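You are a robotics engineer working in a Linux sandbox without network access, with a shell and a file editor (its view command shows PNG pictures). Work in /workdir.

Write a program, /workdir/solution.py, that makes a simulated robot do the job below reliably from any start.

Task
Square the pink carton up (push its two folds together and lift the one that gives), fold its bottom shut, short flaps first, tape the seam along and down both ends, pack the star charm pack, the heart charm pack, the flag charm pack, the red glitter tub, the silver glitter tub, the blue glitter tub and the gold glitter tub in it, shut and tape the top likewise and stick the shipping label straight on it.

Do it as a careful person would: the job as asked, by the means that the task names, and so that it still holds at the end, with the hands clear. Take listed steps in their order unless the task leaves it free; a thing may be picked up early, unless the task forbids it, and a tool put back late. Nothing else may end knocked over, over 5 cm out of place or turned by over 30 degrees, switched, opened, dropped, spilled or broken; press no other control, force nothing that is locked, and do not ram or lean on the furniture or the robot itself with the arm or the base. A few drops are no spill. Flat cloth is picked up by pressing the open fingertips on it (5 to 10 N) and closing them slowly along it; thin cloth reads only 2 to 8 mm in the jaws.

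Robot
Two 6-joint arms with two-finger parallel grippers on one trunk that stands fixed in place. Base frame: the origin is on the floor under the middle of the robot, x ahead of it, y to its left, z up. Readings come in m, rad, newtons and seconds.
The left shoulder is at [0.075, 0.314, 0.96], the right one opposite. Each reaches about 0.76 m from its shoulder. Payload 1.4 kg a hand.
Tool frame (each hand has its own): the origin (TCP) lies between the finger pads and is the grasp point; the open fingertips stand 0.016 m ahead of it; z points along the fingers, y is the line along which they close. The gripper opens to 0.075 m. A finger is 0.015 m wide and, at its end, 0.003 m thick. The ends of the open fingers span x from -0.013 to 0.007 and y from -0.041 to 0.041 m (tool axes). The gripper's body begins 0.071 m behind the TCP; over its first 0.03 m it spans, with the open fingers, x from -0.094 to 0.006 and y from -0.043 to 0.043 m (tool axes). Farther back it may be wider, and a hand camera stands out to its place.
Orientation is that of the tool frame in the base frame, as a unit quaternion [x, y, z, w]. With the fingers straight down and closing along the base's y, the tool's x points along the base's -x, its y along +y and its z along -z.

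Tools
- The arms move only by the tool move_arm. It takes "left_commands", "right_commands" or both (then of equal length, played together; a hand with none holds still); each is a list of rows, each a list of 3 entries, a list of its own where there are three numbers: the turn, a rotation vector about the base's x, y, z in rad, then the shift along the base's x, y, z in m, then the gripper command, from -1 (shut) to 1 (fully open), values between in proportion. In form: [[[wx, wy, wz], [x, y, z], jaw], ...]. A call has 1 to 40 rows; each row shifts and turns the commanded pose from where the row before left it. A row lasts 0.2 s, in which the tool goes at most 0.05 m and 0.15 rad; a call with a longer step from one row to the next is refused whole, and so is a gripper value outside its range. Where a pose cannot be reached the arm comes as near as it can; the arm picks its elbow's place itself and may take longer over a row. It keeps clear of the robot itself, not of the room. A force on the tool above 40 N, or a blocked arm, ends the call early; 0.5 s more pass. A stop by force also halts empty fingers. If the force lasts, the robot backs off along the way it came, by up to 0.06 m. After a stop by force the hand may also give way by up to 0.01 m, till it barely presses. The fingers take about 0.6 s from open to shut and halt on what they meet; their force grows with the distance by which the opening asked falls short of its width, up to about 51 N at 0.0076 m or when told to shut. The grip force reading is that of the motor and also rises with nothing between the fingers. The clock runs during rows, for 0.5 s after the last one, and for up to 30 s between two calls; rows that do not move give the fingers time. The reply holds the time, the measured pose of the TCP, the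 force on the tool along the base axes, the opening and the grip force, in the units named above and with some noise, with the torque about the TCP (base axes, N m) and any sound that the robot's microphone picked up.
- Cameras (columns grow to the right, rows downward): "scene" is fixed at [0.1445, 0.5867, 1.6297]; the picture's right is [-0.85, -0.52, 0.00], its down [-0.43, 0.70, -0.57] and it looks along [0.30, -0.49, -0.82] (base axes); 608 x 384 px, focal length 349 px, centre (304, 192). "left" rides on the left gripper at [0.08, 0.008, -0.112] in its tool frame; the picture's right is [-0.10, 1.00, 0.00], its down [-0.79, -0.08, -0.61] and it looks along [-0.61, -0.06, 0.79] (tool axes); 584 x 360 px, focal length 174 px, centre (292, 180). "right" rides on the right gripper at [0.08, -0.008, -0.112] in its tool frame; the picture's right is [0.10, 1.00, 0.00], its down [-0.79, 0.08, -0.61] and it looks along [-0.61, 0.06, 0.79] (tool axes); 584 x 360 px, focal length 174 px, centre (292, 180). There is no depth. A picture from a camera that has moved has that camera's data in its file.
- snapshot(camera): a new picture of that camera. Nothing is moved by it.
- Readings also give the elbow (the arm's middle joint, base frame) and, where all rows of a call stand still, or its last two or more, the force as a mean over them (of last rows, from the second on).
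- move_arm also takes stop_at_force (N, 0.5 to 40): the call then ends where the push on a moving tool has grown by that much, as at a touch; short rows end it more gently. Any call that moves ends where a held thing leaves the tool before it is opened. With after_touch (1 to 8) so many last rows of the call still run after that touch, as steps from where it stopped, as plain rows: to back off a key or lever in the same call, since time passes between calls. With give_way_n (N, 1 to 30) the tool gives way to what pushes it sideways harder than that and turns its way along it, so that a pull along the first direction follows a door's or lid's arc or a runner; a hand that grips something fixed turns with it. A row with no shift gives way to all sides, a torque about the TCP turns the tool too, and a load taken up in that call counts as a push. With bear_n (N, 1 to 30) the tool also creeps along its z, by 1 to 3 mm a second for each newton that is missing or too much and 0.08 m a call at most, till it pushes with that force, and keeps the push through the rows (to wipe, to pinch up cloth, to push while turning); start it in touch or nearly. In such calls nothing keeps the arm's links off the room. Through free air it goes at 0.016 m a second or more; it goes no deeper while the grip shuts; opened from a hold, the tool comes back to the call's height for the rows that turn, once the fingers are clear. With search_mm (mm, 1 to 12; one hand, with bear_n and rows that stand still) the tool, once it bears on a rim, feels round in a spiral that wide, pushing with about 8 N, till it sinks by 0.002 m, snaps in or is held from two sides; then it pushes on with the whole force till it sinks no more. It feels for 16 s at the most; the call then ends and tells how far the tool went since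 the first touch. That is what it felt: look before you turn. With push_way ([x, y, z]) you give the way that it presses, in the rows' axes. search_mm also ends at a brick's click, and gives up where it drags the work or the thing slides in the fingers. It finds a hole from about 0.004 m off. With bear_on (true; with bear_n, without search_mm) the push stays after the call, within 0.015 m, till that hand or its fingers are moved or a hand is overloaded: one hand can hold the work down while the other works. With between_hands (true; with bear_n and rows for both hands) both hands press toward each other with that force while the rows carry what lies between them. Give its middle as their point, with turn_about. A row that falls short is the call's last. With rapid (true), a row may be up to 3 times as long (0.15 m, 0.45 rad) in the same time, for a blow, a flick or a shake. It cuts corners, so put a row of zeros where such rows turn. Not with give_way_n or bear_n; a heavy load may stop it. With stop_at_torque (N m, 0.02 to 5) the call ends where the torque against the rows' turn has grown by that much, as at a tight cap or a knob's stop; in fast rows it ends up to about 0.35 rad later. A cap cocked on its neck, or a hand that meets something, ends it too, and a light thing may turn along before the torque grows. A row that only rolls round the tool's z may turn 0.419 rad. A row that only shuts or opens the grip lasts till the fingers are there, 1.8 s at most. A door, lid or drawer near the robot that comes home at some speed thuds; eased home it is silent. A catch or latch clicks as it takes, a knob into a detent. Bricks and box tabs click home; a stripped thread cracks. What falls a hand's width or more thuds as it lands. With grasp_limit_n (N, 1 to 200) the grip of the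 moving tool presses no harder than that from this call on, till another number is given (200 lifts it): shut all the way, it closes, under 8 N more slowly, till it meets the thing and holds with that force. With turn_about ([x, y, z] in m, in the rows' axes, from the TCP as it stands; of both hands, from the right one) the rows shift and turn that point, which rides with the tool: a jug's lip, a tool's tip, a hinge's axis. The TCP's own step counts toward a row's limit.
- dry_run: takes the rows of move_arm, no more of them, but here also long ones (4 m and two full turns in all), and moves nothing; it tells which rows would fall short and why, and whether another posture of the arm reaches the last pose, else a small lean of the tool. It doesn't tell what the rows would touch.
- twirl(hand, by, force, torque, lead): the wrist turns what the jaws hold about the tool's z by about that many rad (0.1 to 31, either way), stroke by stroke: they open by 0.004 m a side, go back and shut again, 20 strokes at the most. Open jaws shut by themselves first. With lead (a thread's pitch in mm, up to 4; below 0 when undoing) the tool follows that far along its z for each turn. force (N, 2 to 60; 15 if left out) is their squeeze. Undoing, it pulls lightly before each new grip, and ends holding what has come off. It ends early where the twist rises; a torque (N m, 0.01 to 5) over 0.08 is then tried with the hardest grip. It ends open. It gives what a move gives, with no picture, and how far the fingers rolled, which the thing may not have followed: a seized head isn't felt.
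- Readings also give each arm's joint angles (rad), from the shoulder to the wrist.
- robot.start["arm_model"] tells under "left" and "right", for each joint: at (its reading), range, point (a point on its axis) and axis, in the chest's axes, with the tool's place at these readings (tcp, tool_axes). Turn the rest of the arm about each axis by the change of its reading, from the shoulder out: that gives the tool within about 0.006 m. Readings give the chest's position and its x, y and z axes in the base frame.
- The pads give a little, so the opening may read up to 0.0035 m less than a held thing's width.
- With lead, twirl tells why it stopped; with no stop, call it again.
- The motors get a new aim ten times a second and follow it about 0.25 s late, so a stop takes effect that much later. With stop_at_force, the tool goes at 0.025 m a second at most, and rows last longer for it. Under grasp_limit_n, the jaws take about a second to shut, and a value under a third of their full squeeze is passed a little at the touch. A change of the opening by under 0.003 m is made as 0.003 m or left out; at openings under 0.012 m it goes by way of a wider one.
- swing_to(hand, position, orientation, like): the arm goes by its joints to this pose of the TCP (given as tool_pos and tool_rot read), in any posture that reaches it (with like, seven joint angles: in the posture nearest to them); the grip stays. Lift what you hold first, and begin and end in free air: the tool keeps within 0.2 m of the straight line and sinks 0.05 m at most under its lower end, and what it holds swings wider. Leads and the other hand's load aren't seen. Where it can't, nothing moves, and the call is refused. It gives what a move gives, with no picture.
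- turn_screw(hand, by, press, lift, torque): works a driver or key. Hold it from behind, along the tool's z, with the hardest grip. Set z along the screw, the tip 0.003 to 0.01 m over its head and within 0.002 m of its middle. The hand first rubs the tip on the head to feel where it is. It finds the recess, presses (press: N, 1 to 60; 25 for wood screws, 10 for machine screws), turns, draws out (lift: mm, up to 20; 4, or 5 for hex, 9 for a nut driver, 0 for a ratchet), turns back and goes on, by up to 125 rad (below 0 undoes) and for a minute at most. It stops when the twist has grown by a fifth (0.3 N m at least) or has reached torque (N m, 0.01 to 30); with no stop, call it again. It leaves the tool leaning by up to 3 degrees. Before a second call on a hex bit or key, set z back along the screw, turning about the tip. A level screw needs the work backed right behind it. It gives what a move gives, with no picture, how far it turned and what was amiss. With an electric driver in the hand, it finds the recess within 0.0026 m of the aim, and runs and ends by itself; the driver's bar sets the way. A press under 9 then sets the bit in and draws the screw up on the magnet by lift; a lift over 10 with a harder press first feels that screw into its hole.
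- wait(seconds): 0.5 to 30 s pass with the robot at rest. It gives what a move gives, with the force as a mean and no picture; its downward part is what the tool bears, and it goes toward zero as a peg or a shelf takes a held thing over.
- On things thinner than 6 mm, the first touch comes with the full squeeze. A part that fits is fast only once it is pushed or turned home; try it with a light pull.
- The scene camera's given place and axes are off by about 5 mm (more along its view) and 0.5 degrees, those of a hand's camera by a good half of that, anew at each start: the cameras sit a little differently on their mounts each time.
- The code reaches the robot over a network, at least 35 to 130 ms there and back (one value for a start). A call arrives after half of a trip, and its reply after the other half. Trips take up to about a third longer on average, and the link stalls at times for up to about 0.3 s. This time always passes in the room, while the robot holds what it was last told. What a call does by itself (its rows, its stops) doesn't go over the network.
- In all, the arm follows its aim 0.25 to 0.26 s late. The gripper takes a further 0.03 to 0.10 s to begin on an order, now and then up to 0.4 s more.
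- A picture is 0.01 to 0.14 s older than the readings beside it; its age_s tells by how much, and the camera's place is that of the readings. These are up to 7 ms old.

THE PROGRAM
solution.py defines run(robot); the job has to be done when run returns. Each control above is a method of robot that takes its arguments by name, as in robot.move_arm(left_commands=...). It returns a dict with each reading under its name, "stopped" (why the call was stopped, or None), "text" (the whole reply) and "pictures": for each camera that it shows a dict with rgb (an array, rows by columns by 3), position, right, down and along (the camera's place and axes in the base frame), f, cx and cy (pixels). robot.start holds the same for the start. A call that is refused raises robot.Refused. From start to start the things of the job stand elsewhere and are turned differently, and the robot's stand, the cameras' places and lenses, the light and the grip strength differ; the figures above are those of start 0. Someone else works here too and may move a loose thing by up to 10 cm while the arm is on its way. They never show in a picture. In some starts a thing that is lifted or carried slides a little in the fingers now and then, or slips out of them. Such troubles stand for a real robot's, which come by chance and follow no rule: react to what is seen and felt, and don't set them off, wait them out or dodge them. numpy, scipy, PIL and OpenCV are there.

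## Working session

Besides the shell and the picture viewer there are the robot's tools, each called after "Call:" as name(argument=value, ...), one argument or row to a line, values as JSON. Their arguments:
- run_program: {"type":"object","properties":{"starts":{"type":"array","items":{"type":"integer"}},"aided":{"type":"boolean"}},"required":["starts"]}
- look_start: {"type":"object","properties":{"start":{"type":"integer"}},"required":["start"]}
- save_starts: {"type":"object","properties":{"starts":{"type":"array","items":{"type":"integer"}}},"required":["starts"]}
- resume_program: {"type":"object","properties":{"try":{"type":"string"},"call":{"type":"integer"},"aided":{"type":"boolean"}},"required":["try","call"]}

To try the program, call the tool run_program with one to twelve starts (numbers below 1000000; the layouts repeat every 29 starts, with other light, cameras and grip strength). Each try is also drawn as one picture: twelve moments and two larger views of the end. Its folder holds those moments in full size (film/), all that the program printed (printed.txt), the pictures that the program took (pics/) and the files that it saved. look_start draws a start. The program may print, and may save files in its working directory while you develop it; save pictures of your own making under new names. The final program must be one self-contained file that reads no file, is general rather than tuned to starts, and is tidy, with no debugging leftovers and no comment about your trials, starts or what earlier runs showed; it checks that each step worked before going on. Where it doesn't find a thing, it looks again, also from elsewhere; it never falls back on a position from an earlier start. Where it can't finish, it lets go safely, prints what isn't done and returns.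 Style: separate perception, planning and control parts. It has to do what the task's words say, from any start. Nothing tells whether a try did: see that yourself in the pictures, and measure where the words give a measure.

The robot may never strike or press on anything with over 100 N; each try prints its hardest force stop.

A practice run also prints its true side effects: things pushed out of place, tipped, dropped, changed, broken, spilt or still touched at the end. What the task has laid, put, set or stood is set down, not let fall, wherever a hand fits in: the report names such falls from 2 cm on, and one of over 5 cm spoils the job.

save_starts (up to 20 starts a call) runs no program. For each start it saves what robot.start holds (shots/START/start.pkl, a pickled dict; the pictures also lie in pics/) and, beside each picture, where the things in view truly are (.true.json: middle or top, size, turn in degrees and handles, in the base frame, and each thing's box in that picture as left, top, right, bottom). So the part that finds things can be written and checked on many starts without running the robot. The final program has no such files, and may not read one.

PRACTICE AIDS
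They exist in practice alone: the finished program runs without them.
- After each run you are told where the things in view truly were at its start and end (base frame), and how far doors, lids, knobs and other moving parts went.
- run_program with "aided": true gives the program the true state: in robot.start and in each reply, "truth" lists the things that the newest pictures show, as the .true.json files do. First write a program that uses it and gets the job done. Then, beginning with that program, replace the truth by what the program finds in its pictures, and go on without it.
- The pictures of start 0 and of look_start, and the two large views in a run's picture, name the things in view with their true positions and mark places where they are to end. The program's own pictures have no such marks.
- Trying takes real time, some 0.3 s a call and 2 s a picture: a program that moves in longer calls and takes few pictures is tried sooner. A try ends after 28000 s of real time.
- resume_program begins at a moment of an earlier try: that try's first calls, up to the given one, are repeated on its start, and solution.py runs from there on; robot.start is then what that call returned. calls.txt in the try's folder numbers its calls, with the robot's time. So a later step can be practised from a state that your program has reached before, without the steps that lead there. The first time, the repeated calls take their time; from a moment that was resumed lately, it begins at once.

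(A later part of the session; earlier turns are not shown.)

```bash
cd /workdir; cat prog/g_rig.py prog/h_eyes.py
```

```text
from f_poses import *
from scipy.spatial.transform import Rotation

# ---------------------------------------------------------------------------------------------------------------------
# Control: the two soft arms, moved by true poses and by the forces they are to exert
# ---------------------------------------------------------------------------------------------------------------------

NO_PUSH = np.zeros(3)
OPEN, SHUT = 1.0, -1.0


class Trouble(Exception):
    """A step did not work."""


def expect(condition, complaint):
    if not condition:
        raise Trouble(complaint)


def read_pose(reply, hand):
    return frame(reply[hand + "_tool_pos"], Rotation.from_quat(reply[hand + "_tool_rot"]).as_matrix())


def jaw_for(opening):
    return float(np.clip(opening / 0.0375 - 1, -1, 1))


class Hand:
    """What one hand is told to do: its true pose (aim), its jaw and its push; `sent` is the pose the robot holds."""

    def __init__(self, bias, read, opening):
        self.arm, self.bias, self.trim = bias.arm, bias, np.zeros(6)
        self.aim, self.sent, self.jaw, self.push = bias.true(read), read, jaw_for(opening), NO_PUSH
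        self.lapsed, self.adrift = None, True
        self.carry()

    def carry(self, load=(), weight=0.0, balance=TIP, point=TIP):
        """Declares the spheres round a load, its weight, its centre of mass and the point that pushes."""
        self.load, self.weight, self.balance, self.point = load, weight, balance, point

    def effort(self, T, push):
        """The joint torques that bear the load and exert the push."""
        if not self.weight and not push.any():
            return np.zeros(6)
        q = self.arm.solve(T)[0]
        return self.arm.torques(q, self.point, push) + self.arm.torques(q, self.balance, self.weight * Z)

    def command(self, T, push):
        """The pose to send so that the soft, offset joints come to T under that effort."""
        return self.bias.read(T, self.trim + self.effort(T, push) * (1 / Arm.STIFFNESS + Arm.FLEX))

    def steps(self, rows):
        """The rows of move_arm that lead through the given absolute rows."""
        steps, self.lapsed = [], None
        for sent, self.jaw, self.aim, self.push in rows:
            distance, angle = gap(self.sent, sent)
            sent = blend(self.sent, sent, 1 / max(1, distance / 0.0499, angle / 0.1499))
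            steps.append([rotvec(sent[:3, :3] @ self.sent[:3, :3].T).tolist(),
                          (sent[:3, 3] - self.sent[:3, 3]).tolist(), float(self.jaw)])
            self.sent = sent
        return steps

    def states(self, legs):
        """The (pose, jaw, push) after each leg; a leg is a pose, a jaw value, a push or a tuple of these."""
        states = [(self.aim, self.jaw, self.push)]
        for leg in legs if isinstance(legs, list) else [legs]:
            parts = {np.ndim(part): part for part in (leg if isinstance(leg, tuple) else [leg])}
            pose, jaw, push = states[-1]
            states.append((parts.get(2, pose), parts.get(0, jaw), parts.get(1, NO_PUSH if 2 in parts else push)))
        return states


class Rig:
    """Moves the arms and takes pictures."""

    def __init__(self, robot, biases):
        self.robot, self.now, self.heard = robot, robot.start, ""
        self.hands = {name: Hand(biases[name], read_pose(self.now, name), self.opening(name)) for name in HANDS}

    def pose(self, name):
        hand = self.hands[name]
        return hand.bias.true(read_pose(self.now, name), -Arm.FLEX * hand.effort(hand.aim, hand.push))

    def aim(self, name):
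        return self.hands[name].aim

    def lag(self, name):
        return self.pose(name)[:3, 3] - self.aim(name)[:3, 3]

    def opening(self, name):
        return self.now[name + "_width"]

    def spheres(self, name):
        return balls(name, ARMS[name].solve(self.aim(name))[0], self.opening(name), self.hands[name].load)

    def set_biases(self, biases):
        for name, hand in self.hands.items():
            hand.aim, hand.bias = biases[name].true(hand.bias.read(hand.aim)), biases[name]

    def rows(self, plans, speed, turn):
        """Rows (sent pose, jaw, aim, push) for plans with equally many legs, which the hands run in step."""
        rows = {name: [] for name in plans}
        sent = {name: self.hands[name].sent for name in plans}
        for index in range(1, len(next(iter(plans.values())))):
            count, extra = 1, {}
            for name, states in plans.items():
                hand, (A, _, a), (B, _, b) = self.hands[name], states[index - 1], states[index]
                extra[name] = inv(hand.command(A, a)) @ sent[name]
                fine = [sent[name]] + [hand.command(blend(A, B, s), a + s * (b - a)) for s in (1 / 3, 2 / 3, 1)]
                distance, angle = 3 * np.max(list(map(gap, fine, fine[1:])), 0)
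                count = max(count, distance / 0.046, angle / 0.138, *(vec(*gap(A, B)) / vec(speed, turn) / 0.2))
            count = int(np.ceil(count - 1e-6))
            for name, states in plans.items():
                (A, _, a), (B, jaw, b) = states[index - 1], states[index]
                for s in np.arange(1, count + 1) / count:
                    T, push = blend(A, B, s), a + s * (b - a)
                    sent[name] = self.hands[name].command(T, push) @ blend(extra[name], np.eye(4), s)
                    rows[name].append((sent[name], jaw, T, push))
        return rows

    def move(self, legs, speed=0.23, turn=0.69, hold=0):
        """Runs the legs given for each hand, then `hold` rows at rest; raises Trouble if the robot ends them early."""
        plans = {name: self.hands[name].states(legs[name]) for name in legs}
        if len({len(states) for states in plans.values()}) == 1:
            rows = self.rows(plans, speed, turn)
        else:
            rows = {name: self.rows({name: states}, speed, turn)[name] for name, states in plans.items()}
        count = max(map(len, rows.values())) + hold
        self.play({name: own + own[-1:] * (count - len(own)) for name, own in rows.items()}, count)

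    def play(self, rows, count):
        first = 0
        while first < count:
            for name, hand in self.hands.items():
                if name not in rows and hand.lapsed is not None:
                    rows[name] = [hand.lapsed] * count
            commands = {name + "_commands": self.hands[name].steps(rows[name][first:first + 40]) for name in rows}
            self.now = self.robot.move_arm(**commands)
            self.heard += " " + str(self.now.get("heard", ""))
            why = self.now["stopped"] or next((key for key in self.now if "out of reach" in key), "")
            if not why:
                first += 40
                continue
            harmless = "left the tool" in why and not any(len(hand.load) for hand in self.hands.values())
            for name, hand in self.hands.items():
                if name not in rows:
                    hand.lapsed = (hand.sent, hand.jaw, hand.aim, hand.push)
                elif not harmless:
                    hand.aim, hand.push, hand.trim = self.pose(name), NO_PUSH, np.zeros(6)
                hand.sent, hand.adrift = read_pose(self.now, name), True
            if not harmless:
                raise Trouble("the arm was stopped: " + why)
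            row = re.search(r"row (\d+)", why)
            first = min(first + (int(row[1]) - 1 if row else 39), count - 1)

    def correct(self, *names, gain=0.8):
        """Leans the next commands against what the joints lag behind, up to a bounded effort."""
        for name in names:
            hand = self.hands[name]
            lag = hand.arm.solve(hand.aim)[0] - hand.arm.solve(self.pose(name))[0]
            hand.trim = np.clip(hand.trim + gain * lag, -Arm.EFFORT / Arm.STIFFNESS, Arm.EFFORT / Arm.STIFFNESS)

    def relax(self, *names):
        for name in names or HANDS:
            self.hands[name].trim = np.zeros(6)

    def track(self, legs, **pace):
        """Moves and then corrects the lag, so that a path of such moves is held under load."""
        self.move(legs, **pace)
        self.correct(*legs)

    def anchor(self, name):
        """In free air, makes the pose that the robot holds known again after a stop."""
        hand = self.hands[name]
        if hand.adrift:
            sent = hand.command(hand.aim, NO_PUSH)
            try:
                self.now = self.robot.swing_to(hand=name, position=sent[:3, 3].tolist(),
                                               orientation=Rotation.from_matrix(sent[:3, :3]).as_quat().tolist())
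            except self.robot.Refused:
                return
            hand.sent, hand.lapsed, hand.adrift = sent, None, bool(self.now["stopped"])

    def travel(self, goals, solids, jaw=None):
        """Takes one or both hands to poses in free air, round the solids and each other."""
        self.relax(*goals)
        legs = {}
        for name, goal in goals.items():
            hand, other = self.hands[name], OTHER[name]
            expect(hand.arm.solve(goal)[1] > 0, f"the {name} hand can't reach where it has to go")
            opening = self.opening(name) if jaw is None else (jaw + 1) * 0.0375
            obstacle = self.spheres(other) if other not in goals else None
            legs[name], _ = route(name, hand.aim, goal, solids, opening, hand.load, obstacle)
            if jaw is not None:
                legs[name][0] = (legs[name][0], jaw)
        self.move(legs, hold=1)
        for name in goals:
            self.anchor(name)

    def snapshot(self, camera):
        return self.robot.snapshot(camera=camera)["pictures"][camera]
from g_rig import *

# ---------------------------------------------------------------------------------------------------------------------
# Looking: moving the cameras to where they can see, and keeping the scene up to date
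# ---------------------------------------------------------------------------------------------------------------------

GOODS_AREA, LABEL_AREA, GUN_AREA = ((0.22, -0.35), (0.8, 0.45)), ((0.45, -0.2), (0.85, 0.35)), ((0.25, -0.85), (0.78, -0.25))


class Eyes:
    def __init__(self, rig, optics):
        self.rig, self.optics, self.scene = rig, optics, None

    def view(self, camera):
        arms = np.vstack([self.rig.spheres(hand) for hand in HANDS if hand != camera])
        return self.optics.view(camera, self.rig.snapshot(camera), self.rig.opening(camera) if camera in HANDS else 0, arms)

    def tour(self, hand, poses, solids):
        views = []
        for T in poses:
            self.rig.travel({hand: T}, solids, OPEN)
            views.append(self.view(hand))
        self.rig.travel({hand: REST[hand]}, solids)
        return views

    def survey(self):
        """Calibrates the arms on the flat carton and finds everything."""
        self.rig.travel(REST, UNSURVEYED, OPEN)
        views = [self.view("scene")]
        for hand, above in zip(HANDS, (OVER_GOODS, OVER_GUN)):
            views += self.tour(hand, [ARMS[hand].pose(vec(*q)) for q in CALIBRATION[hand]] + above, UNSURVEYED)
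        guess = search_carton(views[:1], Carton(vec(0.45, -0.18), -90, 88, standing=False), 0.18, 30)
        carton, agreement = self.optics.calibrate(views, fit_carton(views[:1], guess, 0, 0)[0])
        expect(agreement > 0.7, "the flat carton is not found")
        self.rig.set_biases(self.optics.biases)
        gun, score = find_gun(views, *GUN_AREA)
        expect(score > 0.5, "the tape gun is not found")
        label, score = find_thing(views, LABEL, *LABEL_AREA)
        expect(score > 0.5, "the shipping label is not found")
        goods = find_goods(views, GOODS, *GOODS_AREA, [label.place])
        known = [carton.solid(), *Gun.solids(gun), *feeder(label), *(thing.solid() for thing in goods.values())]
        front, clutter = survey_table(views, known)
        self.scene = Scene(carton, goods, gun, label, front, clutter + feeder(label))
        return self.scene

    def carton(self, guess, hands=HANDS, lean=6.0, flaps=12.0):
        """Looks at the carton with the fixed camera and from the given hands, which go to where they see it well."""
        scene = self.scene
        scene.carton = guess
        self.rig.travel({hand: vantage(hand, guess, scene.solids()) for hand in hands}, scene.solids())
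        views = [self.view(camera) for camera in ("scene", *hands)]
        carton, fit = fit_carton(views, guess, lean, flaps)
        if fit.agreement < 0.75:
            other = fit_carton(views, search_carton(views, guess, 0.12, 30), lean, flaps)
            carton, fit = max((carton, fit), other, key=lambda found: found[1].count)
        expect(fit.agreement > 0.5, "the carton is not seen as it should be")
        scene.carton = carton
        return carton

    def carton_stayed(self, *hands):
        """Whether the carton is still where it was, as seen from where the hands are now."""
        before = self.scene.carton
        carton, fit = fit_carton([self.view(camera) for camera in ("scene", *hands)], before, 0, 3)
        return fit.agreement > 0.5 and np.linalg.norm(carton.place - before.place) < 0.012

    def goods(self, kinds):
        """Looks the table over for goods whose place is not known."""
        scene = self.scene
        for kind in kinds:
            scene.goods.pop(kind, None)
        self.rig.travel(REST, scene.solids())
        views = [self.view("scene")]
        for hand, poses in (("left", OVER_GOODS), ("right", [vantage("right", scene.carton, scene.solids())])):
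            views += self.tour(hand, [T for T in poses if merit(hand, [T], scene.solids(), 0.075) > 0.5], scene.solids())
            for view in views:
                view.hide(scene.carton.parts(), margin=2)
            taken = [thing.place for thing in (scene.label, *scene.goods.values())]
            scene.goods.update(find_goods(views, [kind for kind in kinds if kind not in scene.goods], *GOODS_AREA, taken))
            if all(kind in scene.goods for kind in kinds):
                return
        raise Trouble("not all the goods are found")

    def thing(self, hand, thing):
        """A thing as a hand above it sees it, or None if it isn't there."""
        taken = [other.place for other in self.scene.goods.values() if other.kind != thing.kind]
        seen, score = find_thing([self.view(hand)], thing.kind, thing.place - 0.02, thing.place + 0.02, taken)
        turn = wrap(seen.yaw - thing.yaw, thing.kind.symmetry) if thing.kind.symmetry else 0.0
        return replace(seen, yaw=thing.yaw + turn) if score > 0.6 else None

    def gun(self):
        """Looks for the gun anywhere on its side of the table."""
        scene = self.scene
        gun, score = find_gun(self.tour("right", OVER_GUN, scene.solids()), *GUN_AREA)
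        expect(score > 0.5, "the tape gun is not found")
        scene.gun = gun
```

```bash
cd /workdir; cat prog/i_carry.py prog/j_folds.py prog/z_job.py
```

```text
from h_eyes import *

# ---------------------------------------------------------------------------------------------------------------------
# Control: taking things up and setting them down
# ---------------------------------------------------------------------------------------------------------------------


class Worker:
    """What all the skills share: the arms, the cameras and what is known of the table."""

    def __init__(self, rig, eyes):
        self.rig, self.eyes = rig, eyes

    @property
    def scene(self):
        return self.eyes.scene

    def go(self, goals, jaw=None):
        self.rig.travel(goals, self.scene.solids(), jaw)
        self.rig.correct(*goals)

    def descend(self, hand, T):
        self.rig.track({hand: blend(T, hover(T), 0.35)}, speed=0.15)
        self.rig.track({hand: shifted(T, 0.005 * Z)}, speed=0.06)
        self.rig.move({hand: T}, speed=0.04)

    def grip(self, hand, jaw, low, high, what):
        self.rig.move({hand: jaw}, hold=3)
        expect(low < self.rig.opening(hand) < high, f"the {hand} hand missed {what}")

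    def let_go(self, hand, jaw, away):
        self.rig.hands[hand].carry()
        self.rig.relax(hand)
        self.rig.move({hand: jaw}, hold=2)
        self.rig.move({hand: away}, speed=0.15)


class Porter(Worker):
    """Carries the goods about."""

    def take(self, hand, kind, choose):
        """Lifts a thing in the grasp that choose(thing) gives; returns the thing as it stood, and the grasp."""
        for _ in range(4):
            thing = self.scene.goods[kind]
            T, value = choose(thing)
            expect(value > 0, f"the {kind.name} can't be reached")
            self.go({hand: hover(T)}, jaw_for(opening_for(thing)))
            seen = self.eyes.thing(hand, thing)
            if seen is None:
                self.eyes.goods([kind])
                continue
            self.scene.goods[kind] = seen
            if np.linalg.norm(seen.place - thing.place) < 0.015 and abs(seen.yaw - thing.yaw) < 12:
                break
        else:
            raise Trouble(f"the {kind.name} is not where it was seen")
        T = upright(seen.place, seen.yaw) @ inv(upright(thing.place, thing.yaw)) @ T
        self.descend(hand, T)
        width = 2 * kind.half
        self.grip(hand, jaw_for(width - 0.0055), width - 0.0045, width + 0.005, f"the {kind.name}")
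        self.rig.hands[hand].carry([(0, 0, 0.002, 1.3 * kind.half)], 0.3)
        del self.scene.goods[kind]
        self.rig.move({hand: blend(T, hover(T), 0.7)}, speed=0.15)
        return seen, T

    def reach_for(self, kind, keep_out):
        """The hand that can take a thing, once any other goods that hinder it are out of the way."""
        scene, thing = self.scene, self.scene.goods[kind]
        for without in ([kind], GOODS):
            options = {hand: best_grasp(hand, thing, scene.solids("table", *without)) for hand in HANDS}
            hand = "left" if options["left"][1] > 0.35 else max(HANDS, key=lambda name: options[name][1])
            if options[hand][1] > 0:
                break
        else:
            raise Trouble(f"the {kind.name} can't be reached")
        if without is GOODS:
            needed = swept(hand, [options[hand][0]], opening_for(thing))
            for other in list(scene.goods.values()):
                if other.kind != kind and clearance(footprint(other), needed) < 0:
                    self.shift(other.kind, other.place, keep_out + needed)
        return hand

    def shift(self, kind, wanted, keep_out, fits=lambda thing: 1.0):
        """Sets a thing down on the table as near as can be to the place wanted."""
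        scene, hand = self.scene, self.reach_for(kind, keep_out)
        self.go({OTHER[hand]: REST[OTHER[hand]]})
        thing, T = self.take(hand, kind, lambda thing: best_grasp(hand, thing, scene.solids("table", kind)))
        there, release = best_release(hand, thing, T, free_places(thing, scene, wanted, keep_out), scene.solids("table"), fits)
        there, release = (thing, T) if there is None else (there, release)
        self.go({hand: blend(release, hover(release), 0.7)})
        self.descend(hand, release)
        self.let_go(hand, jaw_for(opening_for(thing)), hover(release))
        scene.goods[kind] = there
        seen = self.eyes.thing(hand, there)
        if seen is None:
            self.eyes.goods([kind])
        else:
            scene.goods[kind] = seen

    def clear(self, keep_out):
        """Moves the goods out of the given solids."""
        scene = self.scene
        missing = [kind for kind in GOODS if kind not in scene.goods]
        if missing:
            self.eyes.goods(missing)
        for _ in range(2 * len(GOODS)):
            inside = [thing for thing in scene.goods.values() if clearance(footprint(thing), keep_out) < 0]
            if not inside:
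                return
            thing = max(inside, key=lambda thing: thing.place[1])
            self.shift(thing.kind, vec(min(thing.place[0], 0.5), 0.14), keep_out)
        raise Trouble("the goods stay in the way")


class Gunner(Worker):
    """Handles the tape gun with the right hand. `held` is the tool's pose in the gun's frame."""

    held = None

    def way_to(self, G):
        return max((15, 28, 0, 42), key=lambda pitch: gun_merit(G, pitch, self.scene))

    def take(self, way):
        scene, grip = self.scene, gun_grip(way)
        for _ in range(4):
            before = scene.gun
            self.go({"right": hover(before @ grip)}, jaw_for(0.06))
            seen, fit = fit_gun([self.eyes.view("right")], before)
            if fit.agreement < 0.5:
                self.eyes.gun()
                continue
            scene.gun = seen
            if gap(seen, before)[0] < 0.015:
                break
        else:
            raise Trouble("the tape gun is not where it was seen")
        self.descend("right", seen @ grip)
        self.grip("right", SHUT, Gun.WIDTH - 0.006, Gun.WIDTH + 0.005, "the tape gun")
        self.hold(shifted(grip, (inv(seen) @ self.rig.pose("right") - grip)[:3, 3] * [1, 0, 1]))
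        scene.gun = None
        self.rig.move({"right": shifted(seen @ grip, 0.04 * Z)}, speed=0.1)

    def hold(self, held, share=1.0):
        self.held = held
        self.rig.hands["right"].carry(Gun.spheres(inv(held)), share * Gun.WEIGHT, *apply(inv(held), [Gun.BALANCE, Gun.ROLLER]))

    def put(self, G):
        T = G @ self.held
        self.go({"right": shifted(T, 0.04 * Z)})
        self.rig.track({"right": shifted(T, 0.012 * Z)}, speed=0.08)
        self.hold(self.held, 0.4)
        self.rig.move({"right": T}, speed=0.03, hold=1)
        self.hold(self.held, 0.0)
        self.rig.relax("right")
        self.rig.move({"right": T})
        self.let_go("right", jaw_for(0.06), hover(T))
        self.held, self.scene.gun = None, G
        seen, fit = fit_gun([self.eyes.view("right")], G)
        if fit.agreement < 0.5:
            self.eyes.gun()
        else:
            self.scene.gun = seen

    def carry_to(self, G):
        self.take(self.way_to(self.scene.gun))
        self.put(G)

    def make_room(self, keep_out):
        """Lays the gun out of the way; if it can be done, so that it is ready for taping."""
        scene = self.scene
        if clearance(Gun.spheres(scene.gun), keep_out) < 0:
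            way = self.way_to(scene.gun)
            berth = gun_berth(scene, way, True, keep_out)
            berth = gun_berth(scene, way, False, keep_out) if berth is None else berth
            expect(berth is not None, "there is no room for the tape gun")
            self.carry_to(berth)
from i_carry import *

# ---------------------------------------------------------------------------------------------------------------------
# Control: squaring the carton up, standing it and folding its flaps
# ---------------------------------------------------------------------------------------------------------------------

ACROSS, SLANT, ASTRIDE = -85.0, -35.0, 0.062


class Folder(Worker):
    """Works on the open carton. Short flaps are folded while it stands ACROSS the table, long ones at a SLANT."""

    def square(self):
        rig, carton = self.rig, self.scene.carton
        folds = Folds(carton)
        left, right = folds.left(), folds.right()
        angles = [angle for angle in (7, 12, 20, 30, 45, 60, 75, 90, 100) if angle > 90 - carton.lean]
        flat = carton.lean > 80
        ready = shifted(right, HOVER) if flat else folds.lifting(90 - carton.lean, 0.05)[0]
        rig.move({"left": SHUT, "right": jaw_for(Folds.CRADLE)})
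        self.go({"left": shifted(left, HOVER), "right": ready})
        expect(self.eyes.carton_stayed(*HANDS), "the carton has moved")
        rig.track({"left": shifted(left, 0.02 * Z), "right": shifted(right, 0.02 * Z) if flat else ready}, speed=0.12)
        rig.move({"left": shifted(left, -0.008 * Z), "right": shifted(right, -0.008 * Z) if flat else ready}, speed=0.04, hold=1)
        left, inward = rig.pose("left"), -folds.across
        if flat:
            right = shifted(right, rig.lag("right")[2] * Z - 0.008 * Z + 0.024 * folds.across)
            rig.move({"left": (left, -8 * Z), "right": right}, speed=0.05)
            rig.move({"left": (left, 8 * (inward - Z)), "right": (right, -8 * inward)}, speed=0.05, hold=1)
            left = rig.pose("left")
            folds.feel(rig.pose("right"))
            expect(abs(folds.hinge[0] + LONG / 2) < 0.022, "the fingers missed the carton's folds")
            rig.move({"left": (left, 20 * inward - 10 * Z), "right": folds.lifting(2)}, speed=0.05)
        for first in range(0, len(angles), 2):
            lifts = [folds.lifting(angle) for angle in angles[first:first + 2]]
            rig.move({"left": [(left, -(push @ inward) * inward - 8 * Z) for _, push in lifts], "right": lifts}, speed=0.1)
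        rig.move({"right": folds.lifting(108)})
        rig.relax("left")
        rig.move({"left": [shifted(left, 0.012 * (Z - inward)), shifted(left, 0.08 * (Z - inward))]})
        rig.move({"right": [folds.lifting(angle) for angle in (120, 130, 138)]}, speed=0.1)
        rig.move({"right": [folds.lifting(120), folds.lifting(100)[0], shifted(folds.lifting(85)[0], 0.035 * (Z + inward))]}, speed=0.15)
        expect(abs(self.eyes.carton(replace(carton, lean=6.0), lean=15).lean) < 20, "the carton did not stay square")

    def stand(self):
        """Stands the squared carton on its top flaps, so that its bottom is up."""
        rig, lying = self.rig, self.scene.carton
        before, around, bent = upper_flap_grip(lying)
        self.go({"left": REST["left"], "right": before}, OPEN)
        expect(self.eyes.carton_stayed("right"), "the carton has moved")
        rig.track({"right": around}, speed=0.1)
        rig.move({"right": [(blend(around, bent, 0.5), 0.0), (bent, SHUT)]}, speed=0.04)
        self.grip("right", SHUT, 0.0005, 0.008, "the carton's flap")
        rig.relax("right")
        goal = Carton(self.scene.bench(), ACROSS, lying.lean).folded(right=-20)
        raised, over, down = shifted(bent, 0.1 * Z), standing_grip(goal, 17, 0.03, 0.055), standing_grip(goal, 15, 0, 0.005)
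        rig.move({"right": raised}, speed=0.12)
        rig.track({"right": [frame((raised[:3, 3] + over[:3, 3]) / 2 + [-0.03, 0, 0.04], pointing(0, 30, -10)), over]})
        rig.move({"right": down}, speed=0.04, hold=1)
        self.let_go("right", 0.0, backed(down, 0.04))
        self.eyes.carton(goal, lean=12)

    def ramp_down(self, side):
        """Starts a short flap off, bearing on it so steeply that the open carton neither slides nor folds flat."""
        rig, carton = self.rig, self.scene.carton
        start = max(0.0, carton.angle(side))
        ready = shifted(ramping(carton, side, start), 0.012 * Z + 0.004 * hinge_axes(carton, side)[0])
        self.go({"right": shifted(ready, 0.015 * Z)}, SHUT)
        rig.track({"right": ready})
        for angle in (15, 30, 45, 60):
            rig.track({"right": ramping(carton, side, max(angle, start))})
        rig.relax("right")
        rig.move({"right": [ramping(carton, side, 35, 0.002), shifted(ramping(carton, side, 20, 0.006), 0.03 * Z)]}, speed=0.12)
        self.scene.carton = carton.folded(**{side: 30.0})

    def fold_short_flaps(self):
        """Bends both short flaps far inward at once, so that they stay nearly shut."""
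        rig, carton = self.rig, self.scene.carton
        if not carton.floored and min(carton.angle("near"), carton.angle("far")) < 18:
            self.go({"left": REST["left"]})
            for side in ("near", "far"):
                self.ramp_down(side)
            carton = self.eyes.carton(self.scene.carton)
        starts = dict(zip(HANDS, (carton.angle("near"), carton.angle("far"))))
        self.go({hand: shifted(overbending(carton, hand, starts[hand], 0.02), 0.03 * Z) for hand in HANDS}, SHUT)
        rig.track({hand: overbending(carton, hand, starts[hand], 0.012) for hand in HANDS})
        for angle in (15, 30, 45, 60, 75, 90, 105, 120, 132, 140):
            if angle > min(starts.values()):
                rig.track({hand: overbending(carton, hand, max(angle, starts[hand] + 5)) for hand in HANDS})
        rig.relax()
        rig.move({hand: [overbending(carton, hand, *at) for at in ((115, 0.002), (80, 0.006), (50, 0.02), (20, 0.03))] for hand in HANDS},
                 speed=0.12)
        carton = self.eyes.carton(carton.folded(near=77, far=77), flaps=(10, 10, 15, 15))
        expect(min(carton.angle("near"), carton.angle("far")) > 55, "a short flap sprang back")

    def spread(self):
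        """Holds both short flaps down with the open right fingers, and by them steers the carton to its slant."""
        rig, carton = self.rig, self.scene.carton
        self.go({"right": between_flaps(carton, 0.085, 0.0, 25)}, 0.2)
        rig.track({"right": [between_flaps(carton, 0.035), between_flaps(carton, 0.0)]}, speed=0.1)
        rig.move({"right": jaw_for(0.066)}, hold=1)
        rig.move({"right": [(between_flaps(carton, -0.02), -12 * Z), (between_flaps(carton, -0.046), -10 * Z)]}, speed=0.04, hold=1)
        goal = replace(carton, place=self.scene.bench(), yaw=SLANT)
        rig.relax("right")
        rig.track({"right": [between_flaps(partway(carton, goal, s), -0.032) for s in np.linspace(0, 1, 5)]}, speed=0.07, turn=0.4)
        rig.move({"right": between_flaps(goal, -0.044)}, speed=0.05, hold=1)
        self.eyes.carton(goal.folded(near=105, far=105), ["left"], flaps=(8, 8, 0, 0))

    def fold_long_flaps(self):
        """Leaves the left hand holding both long flaps shut."""
        rig = self.rig
        self.spread()
        carton = self.scene.carton
        start = carton.angle("left")
        self.go({"left": flap_grip(carton, start, 0.075)}, 0.2)
        rig.track({"left": flap_grip(carton, start)}, speed=0.1)
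        rig.move({"left": flap_grip(carton, start)})
        self.grip("left", SHUT, 0.0005, 0.008, "the long flap")
        for angle in (15, 30, 45):
            rig.track({"left": flap_grip(carton, max(angle, start))})
        rig.relax("right")
        rig.move({"right": [0.0, 0.0, 0.0, between_flaps(carton, 0.03, -0.035, 20), between_flaps(carton, 0.09, -0.045, 25)]})
        self.go({"right": vantage("right", carton, self.scene.solids())})
        for angle in (58, 72):
            rig.track({"left": flap_grip(carton, angle)})
        rig.relax("left")
        rig.move({"left": flap_grip(carton, 39)})
        self.let_go("left", -0.3, flap_grip(carton, 39, 0.075))
        carton = self.eyes.carton(carton.folded(left=36, near=82, far=82), flaps=(12, 8, 3, 3))
        self.press_long_flaps(carton)

    def press_long_flaps(self, carton):
        rig, starts = self.rig, {side: carton.angle(side) for side in HANDS}
        along = {"left": -0.03, "right": 0.0}
        self.go({side: shifted(pressing(carton, side, starts[side], along[side], 0.035), 0.02 * Z) for side in HANDS}, SHUT)
        rig.track({side: pressing(carton, side, starts[side], along[side], 0.012) for side in HANDS})
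        for angle in (starts["left"] + 12, 60, 75, 90):
            force = np.linalg.norm(flap_push(carton, "left", angle)) * ramp(angle - starts["left"], 0, 30)
            rig.track({"left": (pressing(carton, "left", angle, along["left"]), -force * Z)})
        holding = rig.aim("left"), rig.hands["left"].push
        for angle in (-10, 5, 20, 35, 50, 65, 78, 90):
            push = flap_push(carton, "right", angle) * ramp(angle - starts["right"], 0, 15)
            rig.track({"right": (pressing(carton, "right", max(angle, starts["right"]), along["right"]), push),
                       "left": (holding[0], holding[1] - 0.5 * push * [1, 1, 0])})
        self.scene.carton = carton.folded(left=90, right=90, near=90, far=90)
        rig.relax("left")
        rig.move({"left": (pressing(carton, "left", 90, -0.06), -5 * Z)}, speed=0.06)
        rig.move({"left": [(astride(carton, -0.075, 0.002), jaw_for(ASTRIDE), -3 * Z), (astride(carton, -0.075), -11 * Z)]}, speed=0.03, hold=2)
        rig.relax("right")
        rig.move({"right": pressing(carton, "right", 90, along["right"], 0.06)})
        rig.correct("left")
        rig.move({"left": (astride(carton, -0.075), -11 * Z)})
        carton = self.eyes.carton(self.scene.carton, ["right"], flaps=(8, 8, 0, 0))
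        expect(min(carton.angle("left"), carton.angle("right")) > 75, "a long flap sprang up")
from j_folds import *

# ---------------------------------------------------------------------------------------------------------------------
# The job
# ---------------------------------------------------------------------------------------------------------------------


class Job:
    def __init__(self, robot):
        optics = Optics(robot.start["pictures"], {hand: read_pose(robot.start, hand) for hand in HANDS})
        self.rig = Rig(robot, optics.biases)
        self.eyes = Eyes(self.rig, optics)
        self.porter, self.gunner, self.folder = (skill(self.rig, self.eyes) for skill in (Porter, Gunner, Folder))
        self.gun_home = None

    def steps(self):
        return [("find the things", self.survey),
                ("lay the gun aside", self.gun_aside),
                ("make room", self.make_room),
                ("square the carton up", self.folder.square),
                ("stand it bottom up", self.folder.stand),
                ("fold the bottom's short flaps", self.folder.fold_short_flaps),
                ("fold the bottom's long flaps", self.folder.fold_long_flaps)]

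    def survey(self):
        self.gun_home = self.eyes.survey().gun

    def keep_out(self):
        scene = self.eyes.scene
        return scene.working_room() + Folds(scene.carton).room()

    def gun_aside(self):
        self.gunner.make_room(self.keep_out())

    def make_room(self):
        self.porter.clear(self.keep_out())
```

```bash
cd /workdir; cat dev.py dry.py ed.py pr.sh
```

```text
"""development harness: logging, checkpoints, resume"""
import sys,os,glob,pickle,time,traceback,json
sys.path.insert(0,'/workdir/prog')
from z_job import *
import z_job,h_eyes,d_finders
np.set_printoptions(precision=3,suppress=True,linewidth=220)
I=lambda v,k=1:'('+','.join(str(int(round(x*k))) for x in v)+')'
def startno(): return int(os.getcwd().split('start')[-1].split('_')[0])
class Proxy:
    def __init__(s,robot): s.r=robot; s.start=robot.start; s.Refused=robot.Refused; s.n=0; s.truth={}; s.fresh={}; s.note(robot.start); s.after=None
    def note(s,reply):
        for t in reply.get('truth') or []: s.truth[t['name']]=t; s.fresh[t['name']]=t
    def __getattr__(s,name):
        def call(**k):
            s.n+=1; reply=getattr(s.r,name)(**k)
            if name=='snapshot': s.note(reply)
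            else:
                s.fresh={}
                ex={k:v for k,v in reply.items() if v and ('reach' in k or not k.startswith(('left','right','chest','time','text','truth','pictures','stops so far')))}
                if ex: print('      !',str(ex)[:170])
            return reply
        return call
def told(T):
    o=[]
    for k,t in T.items():
        if k=='pink carton': o.append(f"C{I(t['centre'],1e3)} y{t['yaw']:.0f} t{t['tilt']}")
        elif 'carton' in k and abs(t.get('now',0))>2.5: o.append(''.join(w[0] for w in k.split()[2:])+f"={t['now']:.0f}")
    return ' '.join(sorted(o))
def carton_error(c,T):
    f=T.get('pink carton')
    if not f: return ''
    ws=[w.mean(0) for w in c.parts()[:2]]; e=min((w-f['centre'] for w in ws),key=np.linalg.norm)
    return f"err{I(e,1e3)} {wrap(c.yaw-f['yaw'],180):.1f}"
def show(c): return f"{I(c.place,1e3)} y{c.yaw:.0f} l{c.lean:.0f} f{I(c.flaps)}"
class Dev:
    def __init__(s,robot,verbose=(),peek=()):
        s.robot=Proxy(robot); s.verbose,s.peek=verbose,peek; s.step=''; s.done=[]; s.k=0; s.saved=[]
        state=None
        if robot.start['time']>0.5:
            for f in sorted(glob.glob(f'/workdir/runs/*_start{startno()}*/ck_*.pkl')):
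                t=float(f.split('_')[-1][:-4])
                if abs(t-robot.start['time'])<0.4:
                    c=pickle.load(open(f,'rb'))
                    if all(gap(c['read'][h],read_pose(robot.start,h))[0]<0.002 for h in HANDS): state=c
            if not state: raise SystemExit('no checkpoint')
            s.robot.start=dict(robot.start,pictures=state['pictures']); s.robot.n=state['n']; s.done=state['done']; s.robot.truth=state['truth']
        s.pictures={h:{k:v for k,v in p.items() if k!='rgb'} for h,p in s.robot.start['pictures'].items()}
        s.job=job=Job(s.robot)
        if state:
            job.rig.hands=state['hands']; job.eyes.optics=state['optics']; job.eyes.scene=state['scene']
            for name,d in state['own'].items(): (job if name=='job' else getattr(job,name)).__dict__.update(d)
        s.hook()
    def log(s,tag):
        rig=s.job.rig; t=f"[{rig.now['time']:.0f}] {tag}"
        for h in s.moved:
            t+=f" {h[0]}{I(rig.pose(h)[:3,3],1e3)} e{I(rig.lag(h),1e3)} F{I(rig.now[h+'_contact_force'])} w{rig.opening(h)*1e3:.0f}"
        print(t,'|',told(s.robot.fresh),flush=True)
    def hook(s):
        rig,eyes=s.job.rig,s.job.eyes; move,view=rig.move,eyes.view
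        def match(names): return any(n in s.step for n in names)
        def moved(legs,**k):
            fr=sys._getframe(1); name=fr.f_code.co_name
            if name=='track': fr=fr.f_back
            tag=f'{fr.f_code.co_name}:{fr.f_lineno}'; s.moved=list(legs)
            try: move(legs,**k)
            finally:
                if name!='travel' and match(s.peek): s.robot.snapshot(camera='scene')
                if name!='travel' and match(s.verbose): s.log(tag)
        rig.move=moved
        def viewed(camera):
            v=view(camera); s.k+=1
            if s.step!='find the things' or os.path.exists('/workdir/KEEP_SURVEY'):
                w=copy.copy(v); w.rgb=np.uint8(v.rgb.clip(0,255)); w.clear=np.uint8(v.clear); w.truth=dict(s.robot.fresh); w.step=s.step; w.index=s.k; v.index=s.k
                pickle.dump(w,open(f'v{s.k:03d}.pkl','wb'))
            return v
        eyes.view=viewed
        ids=lambda V:[getattr(v,'index',0) for v in V]
        def fc(views,guess,*a):
            c,fit=d_finders.fit_carton(views,guess,*a); pickle.dump((guess,a,c),open(f'fit{ids(views)[0]:03d}.pkl','wb'))
            print(f"   carton {ids(views)} {show(c)} a{fit.agreement:.2f} n{fit.count} {carton_error(c,s.robot.fresh)} | {told(s.robot.fresh)}"); return c,fit
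        def ft(views,kind,*a):
            th,sc=d_finders.find_thing(views,kind,*a); t=s.robot.fresh.get(kind.name)
            print(f"   {kind.name} {ids(views)[:3]} {I(th.place,1e3)} s{sc:.2f}",t and f"err{I(th.place-t['centre'][:2],1e3)} {wrap(th.yaw-t['yaw'],90) if kind.symmetry else 0:.0f} z{t['centre'][2]} t{t.get('tilt')}"); return th,sc
        def fg(views,guess,**k):
            G,fit=d_finders.fit_gun(views,guess,**k); t=s.robot.fresh.get('blue tape gun')
            print(f"   gun {ids(views)} {I(G[:3,3],1e3)} y{bearing(G[:,0]):.0f} d{I((inv(guess)@G)[:3,3],1e3)}{I(np.degrees(rotvec((inv(guess)@G)[:3,:3])))} a{fit.agreement:.2f} n{fit.count}",t and f"err{I(G[:3,3]-t['centre'],1e3)} {wrap(bearing(G[:,0])-t['yaw']):.1f}"); return G,fit
        for m in list(sys.modules.values()):
            if getattr(m,'__file__',None) and '/prog/' in m.__file__ and os.path.basename(m.__file__)>='h':
                m.fit_carton,m.find_thing,m.fit_gun=fc,ft,fg
    def checkpoint(s):
        job=s.job; job.rig.now=s.robot.wait(seconds=0.5); t=job.rig.now['time']
        plain=lambda o:{k:v for k,v in o.__dict__.items() if not isinstance(v,(Rig,Eyes,Worker)) and not callable(v)}
        own={k:plain(v) for k,v in job.__dict__.items() if isinstance(v,Worker)}; own['job']=plain(job)
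        pickle.dump(dict(n=s.robot.n,done=s.done,hands=job.rig.hands,optics=job.eyes.optics,scene=job.eyes.scene,own=own,pictures=s.pictures,truth=s.robot.truth,
                         read={h:read_pose(job.rig.now,h) for h in HANDS}),open(f'ck_{len(s.done):02d}_{t:.2f}.pkl','wb'))
        print(f'== {len(s.done)} {s.step}: t={t:.1f} call {s.robot.n}',flush=True)
    def run(s,last=None,steps=None):
        try:
            for words,step in steps or s.job.steps():
                if words in s.done: continue
                s.step=words
                s.job.persist(step) if hasattr(s.job,'persist') else step()
                s.done.append(words); s.checkpoint()
                if last and last in words: break
        except Trouble as e: print('TROUBLE',s.step,':',e,'@',[f'{f.name}:{f.lineno}' for f in traceback.extract_tb(e.__traceback__)][1:5]); s.robot.snapshot(camera='scene'); print(told(s.robot.fresh))
        except Exception: traceback.print_exc(file=sys.stdout)
        print(' '*2600+'.')
"""kinematic dry run with oracle eyes: python3 dry.py [-f FIRST_STEP] [-l LAST] START.."""
import sys,os,pickle,time,traceback
sys.path.insert(0,'/workdir/prog')
from z_job import *
import z_job,h_eyes
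np.set_printoptions(precision=3,suppress=True,linewidth=220)
W=pickle.load(open('/workdir/worlds.pkl','rb'))
MODS=[m for m in list(sys.modules.values()) if '/prog/' in (getattr(m,'__file__',None) or '')]
def soft(ok,why):
    if not ok and ('reach' in why or 'room' in why): raise Trouble(why)
for m in MODS:
    m.expect=soft; m.fit_gun=lambda v,g,**k:(g,Fit(0,0,1,99)); m.fit_carton=lambda v,g,*a:(g,Fit(0,0,1,99))
class Fake:
    class Refused(Exception): pass
    def __init__(s,n):
        s.start=pickle.load(open(f'/workdir/shots/{n%29}/start.pkl','rb')); s.now={k:v for k,v in s.start.items() if k!='pictures'}
        s.T={h:read_pose(s.now,h) for h in HANDS}; s.worst={}; s.job=None
    def note(s,key,v):
        if v<s.worst.get(key,(9,))[0]:
            f=[f for f in traceback.extract_stack() if '/prog/' in f.filename and f.name not in('move','play','track','travel','go','anchor')][-1]; s.worst[key]=(v,f'{f.name}:{f.lineno}')
    def put(s):
        B={}
        for h in HANDS:
            q,r=ARMS[h].solve(s.T[h]); s.note('room '+h[0],r)
            s.now[h+'_tool_pos']=s.T[h][:3,3].tolist(); s.now[h+'_tool_rot']=Rotation.from_matrix(s.T[h][:3,:3]).as_quat().tolist()
            H=s.job.rig.hands[h]; B[h]=spheres_at(h,H.bias.true(s.T[h],-H.effort(H.aim,NO_PUSH)/Arm.STIFFNESS),s.now[h+'_width'],H.load)
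            sc=s.job.eyes.scene
            if sc:
                s.note('clutter',clearance(B[h],sc.clutter+STAND))
                others=sc.solids('table','carton')[len(STAND)+len(sc.clutter):]
                if others: s.note('things',clearance(B[h][[0,1,2,3,4,-1]],others))
        big=lambda b:b[b[:,3]>0.015]
        s.note('arms',clearance(big(B['left']),STAND[:0]+[Solid(frame(),(9,9,9),(10,10,10))],big(B['right'])))
    def move_arm(s,**k):
        n=max(map(len,k.values()))
        for i in range(n):
            for key,rows in k.items():
                h=key[:-9]; w,d,j=rows[i]; assert len(rows)==n and np.linalg.norm(d)<=0.05 and np.linalg.norm(w)<=0.15,(w,d)
                s.T[h]=frame(s.T[h][:3,3]+d,matrix(w)@s.T[h][:3,:3]); s.now[h+'_width']=(j+1)*0.0375
            s.put()
        s.now['time']+=0.2*n+0.6; s.now['stopped']=None
        return dict(s.now)
    def swing_to(s,hand,position,orientation): s.T[hand]=frame(position,Rotation.from_quat(orientation).as_matrix()); s.put(); return dict(s.now)
    def wait(s,seconds): s.now['time']+=seconds; return dict(s.now)
def world(n):
    w=W[n]
    if isinstance(w,Scene): return copy.deepcopy(w)
    c,G,goods,front,S,label=w; return Scene(c,{g.kind:g for g in goods},G,label,front,S+feeder(label))
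def oracle(job,n):
    e=job.eyes
    def survey():
        job.rig.travel(REST,UNSURVEYED,OPEN); e.scene=world(n); return e.scene
    e.survey=survey; e.view=lambda c:None; e.thing=lambda h,t:t; e.goods=lambda k:None
    if hasattr(sys.modules['__main__'],'more'): more(job)
exec(open('/workdir/dry_more.py').read()) if os.path.exists('/workdir/dry_more.py') else None
if __name__=='__main__':
  a=sys.argv[1:]; first=last=None; every='-v' in a; a=[x for x in a if x!='-v']
  if '-l' in a: k=a.index('-l'); last=a[k+1]; del a[k:k+2]
  if '-f' in a: k=a.index('-f'); first=a[k+1]; del a[k:k+2]
  for n in (map(int,a) if a else W):
    r=Fake(n); job=r.job=Job(r); oracle(job,n); t0=time.time(); out=[]; on=not first
    for words,step in job.steps():
        r.worst={}; on=on or first in words
        try: step()
        except Trouble as e: out.append(f'   TROUBLE {words}: {e} {[f"{f.name}:{f.lineno}" for f in traceback.extract_tb(e.__traceback__)][1:4]}'); break
        lim={'room l':0.1,'room r':0.1,'clutter':0.004,'things':0.0,'arms':0.012}
        bad=[f'{k} {v:.3f}@{w}' for k,(v,w) in r.worst.items() if v<lim[k] or every]
        if bad and on: out.append(f'   {words}: '+', '.join(bad))
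        if last and last in words: break
    print(n,f"t={r.now['time']:.0f} cpu={time.time()-t0:.0f}",*out,sep='\n' if out else ' ')
def sub(f,*pairs):
    f='/workdir/prog/'+f if '/' not in f else f
    s=open(f).read()
    for a,b in pairs:
        assert a in s,(f,a[:70]); s=s.replace(a,b)
    open(f,'w').write(s)
def between(f,a,b,new):
    f='/workdir/prog/'+f if '/' not in f else f
    s=open(f).read(); i=s.index(a); j=s.index(b,i+1) if b else len(s)
    open(f,'w').write(s[:i]+new+s[j:])
#!/bin/bash
n=${1:-$(ls runs | tail -1 | cut -d_ -f1)}
for d in runs/${n}_*; do echo "## $d"; grep -v '^====' $d/printed.txt | cut -c1-${2:-220}; done
```

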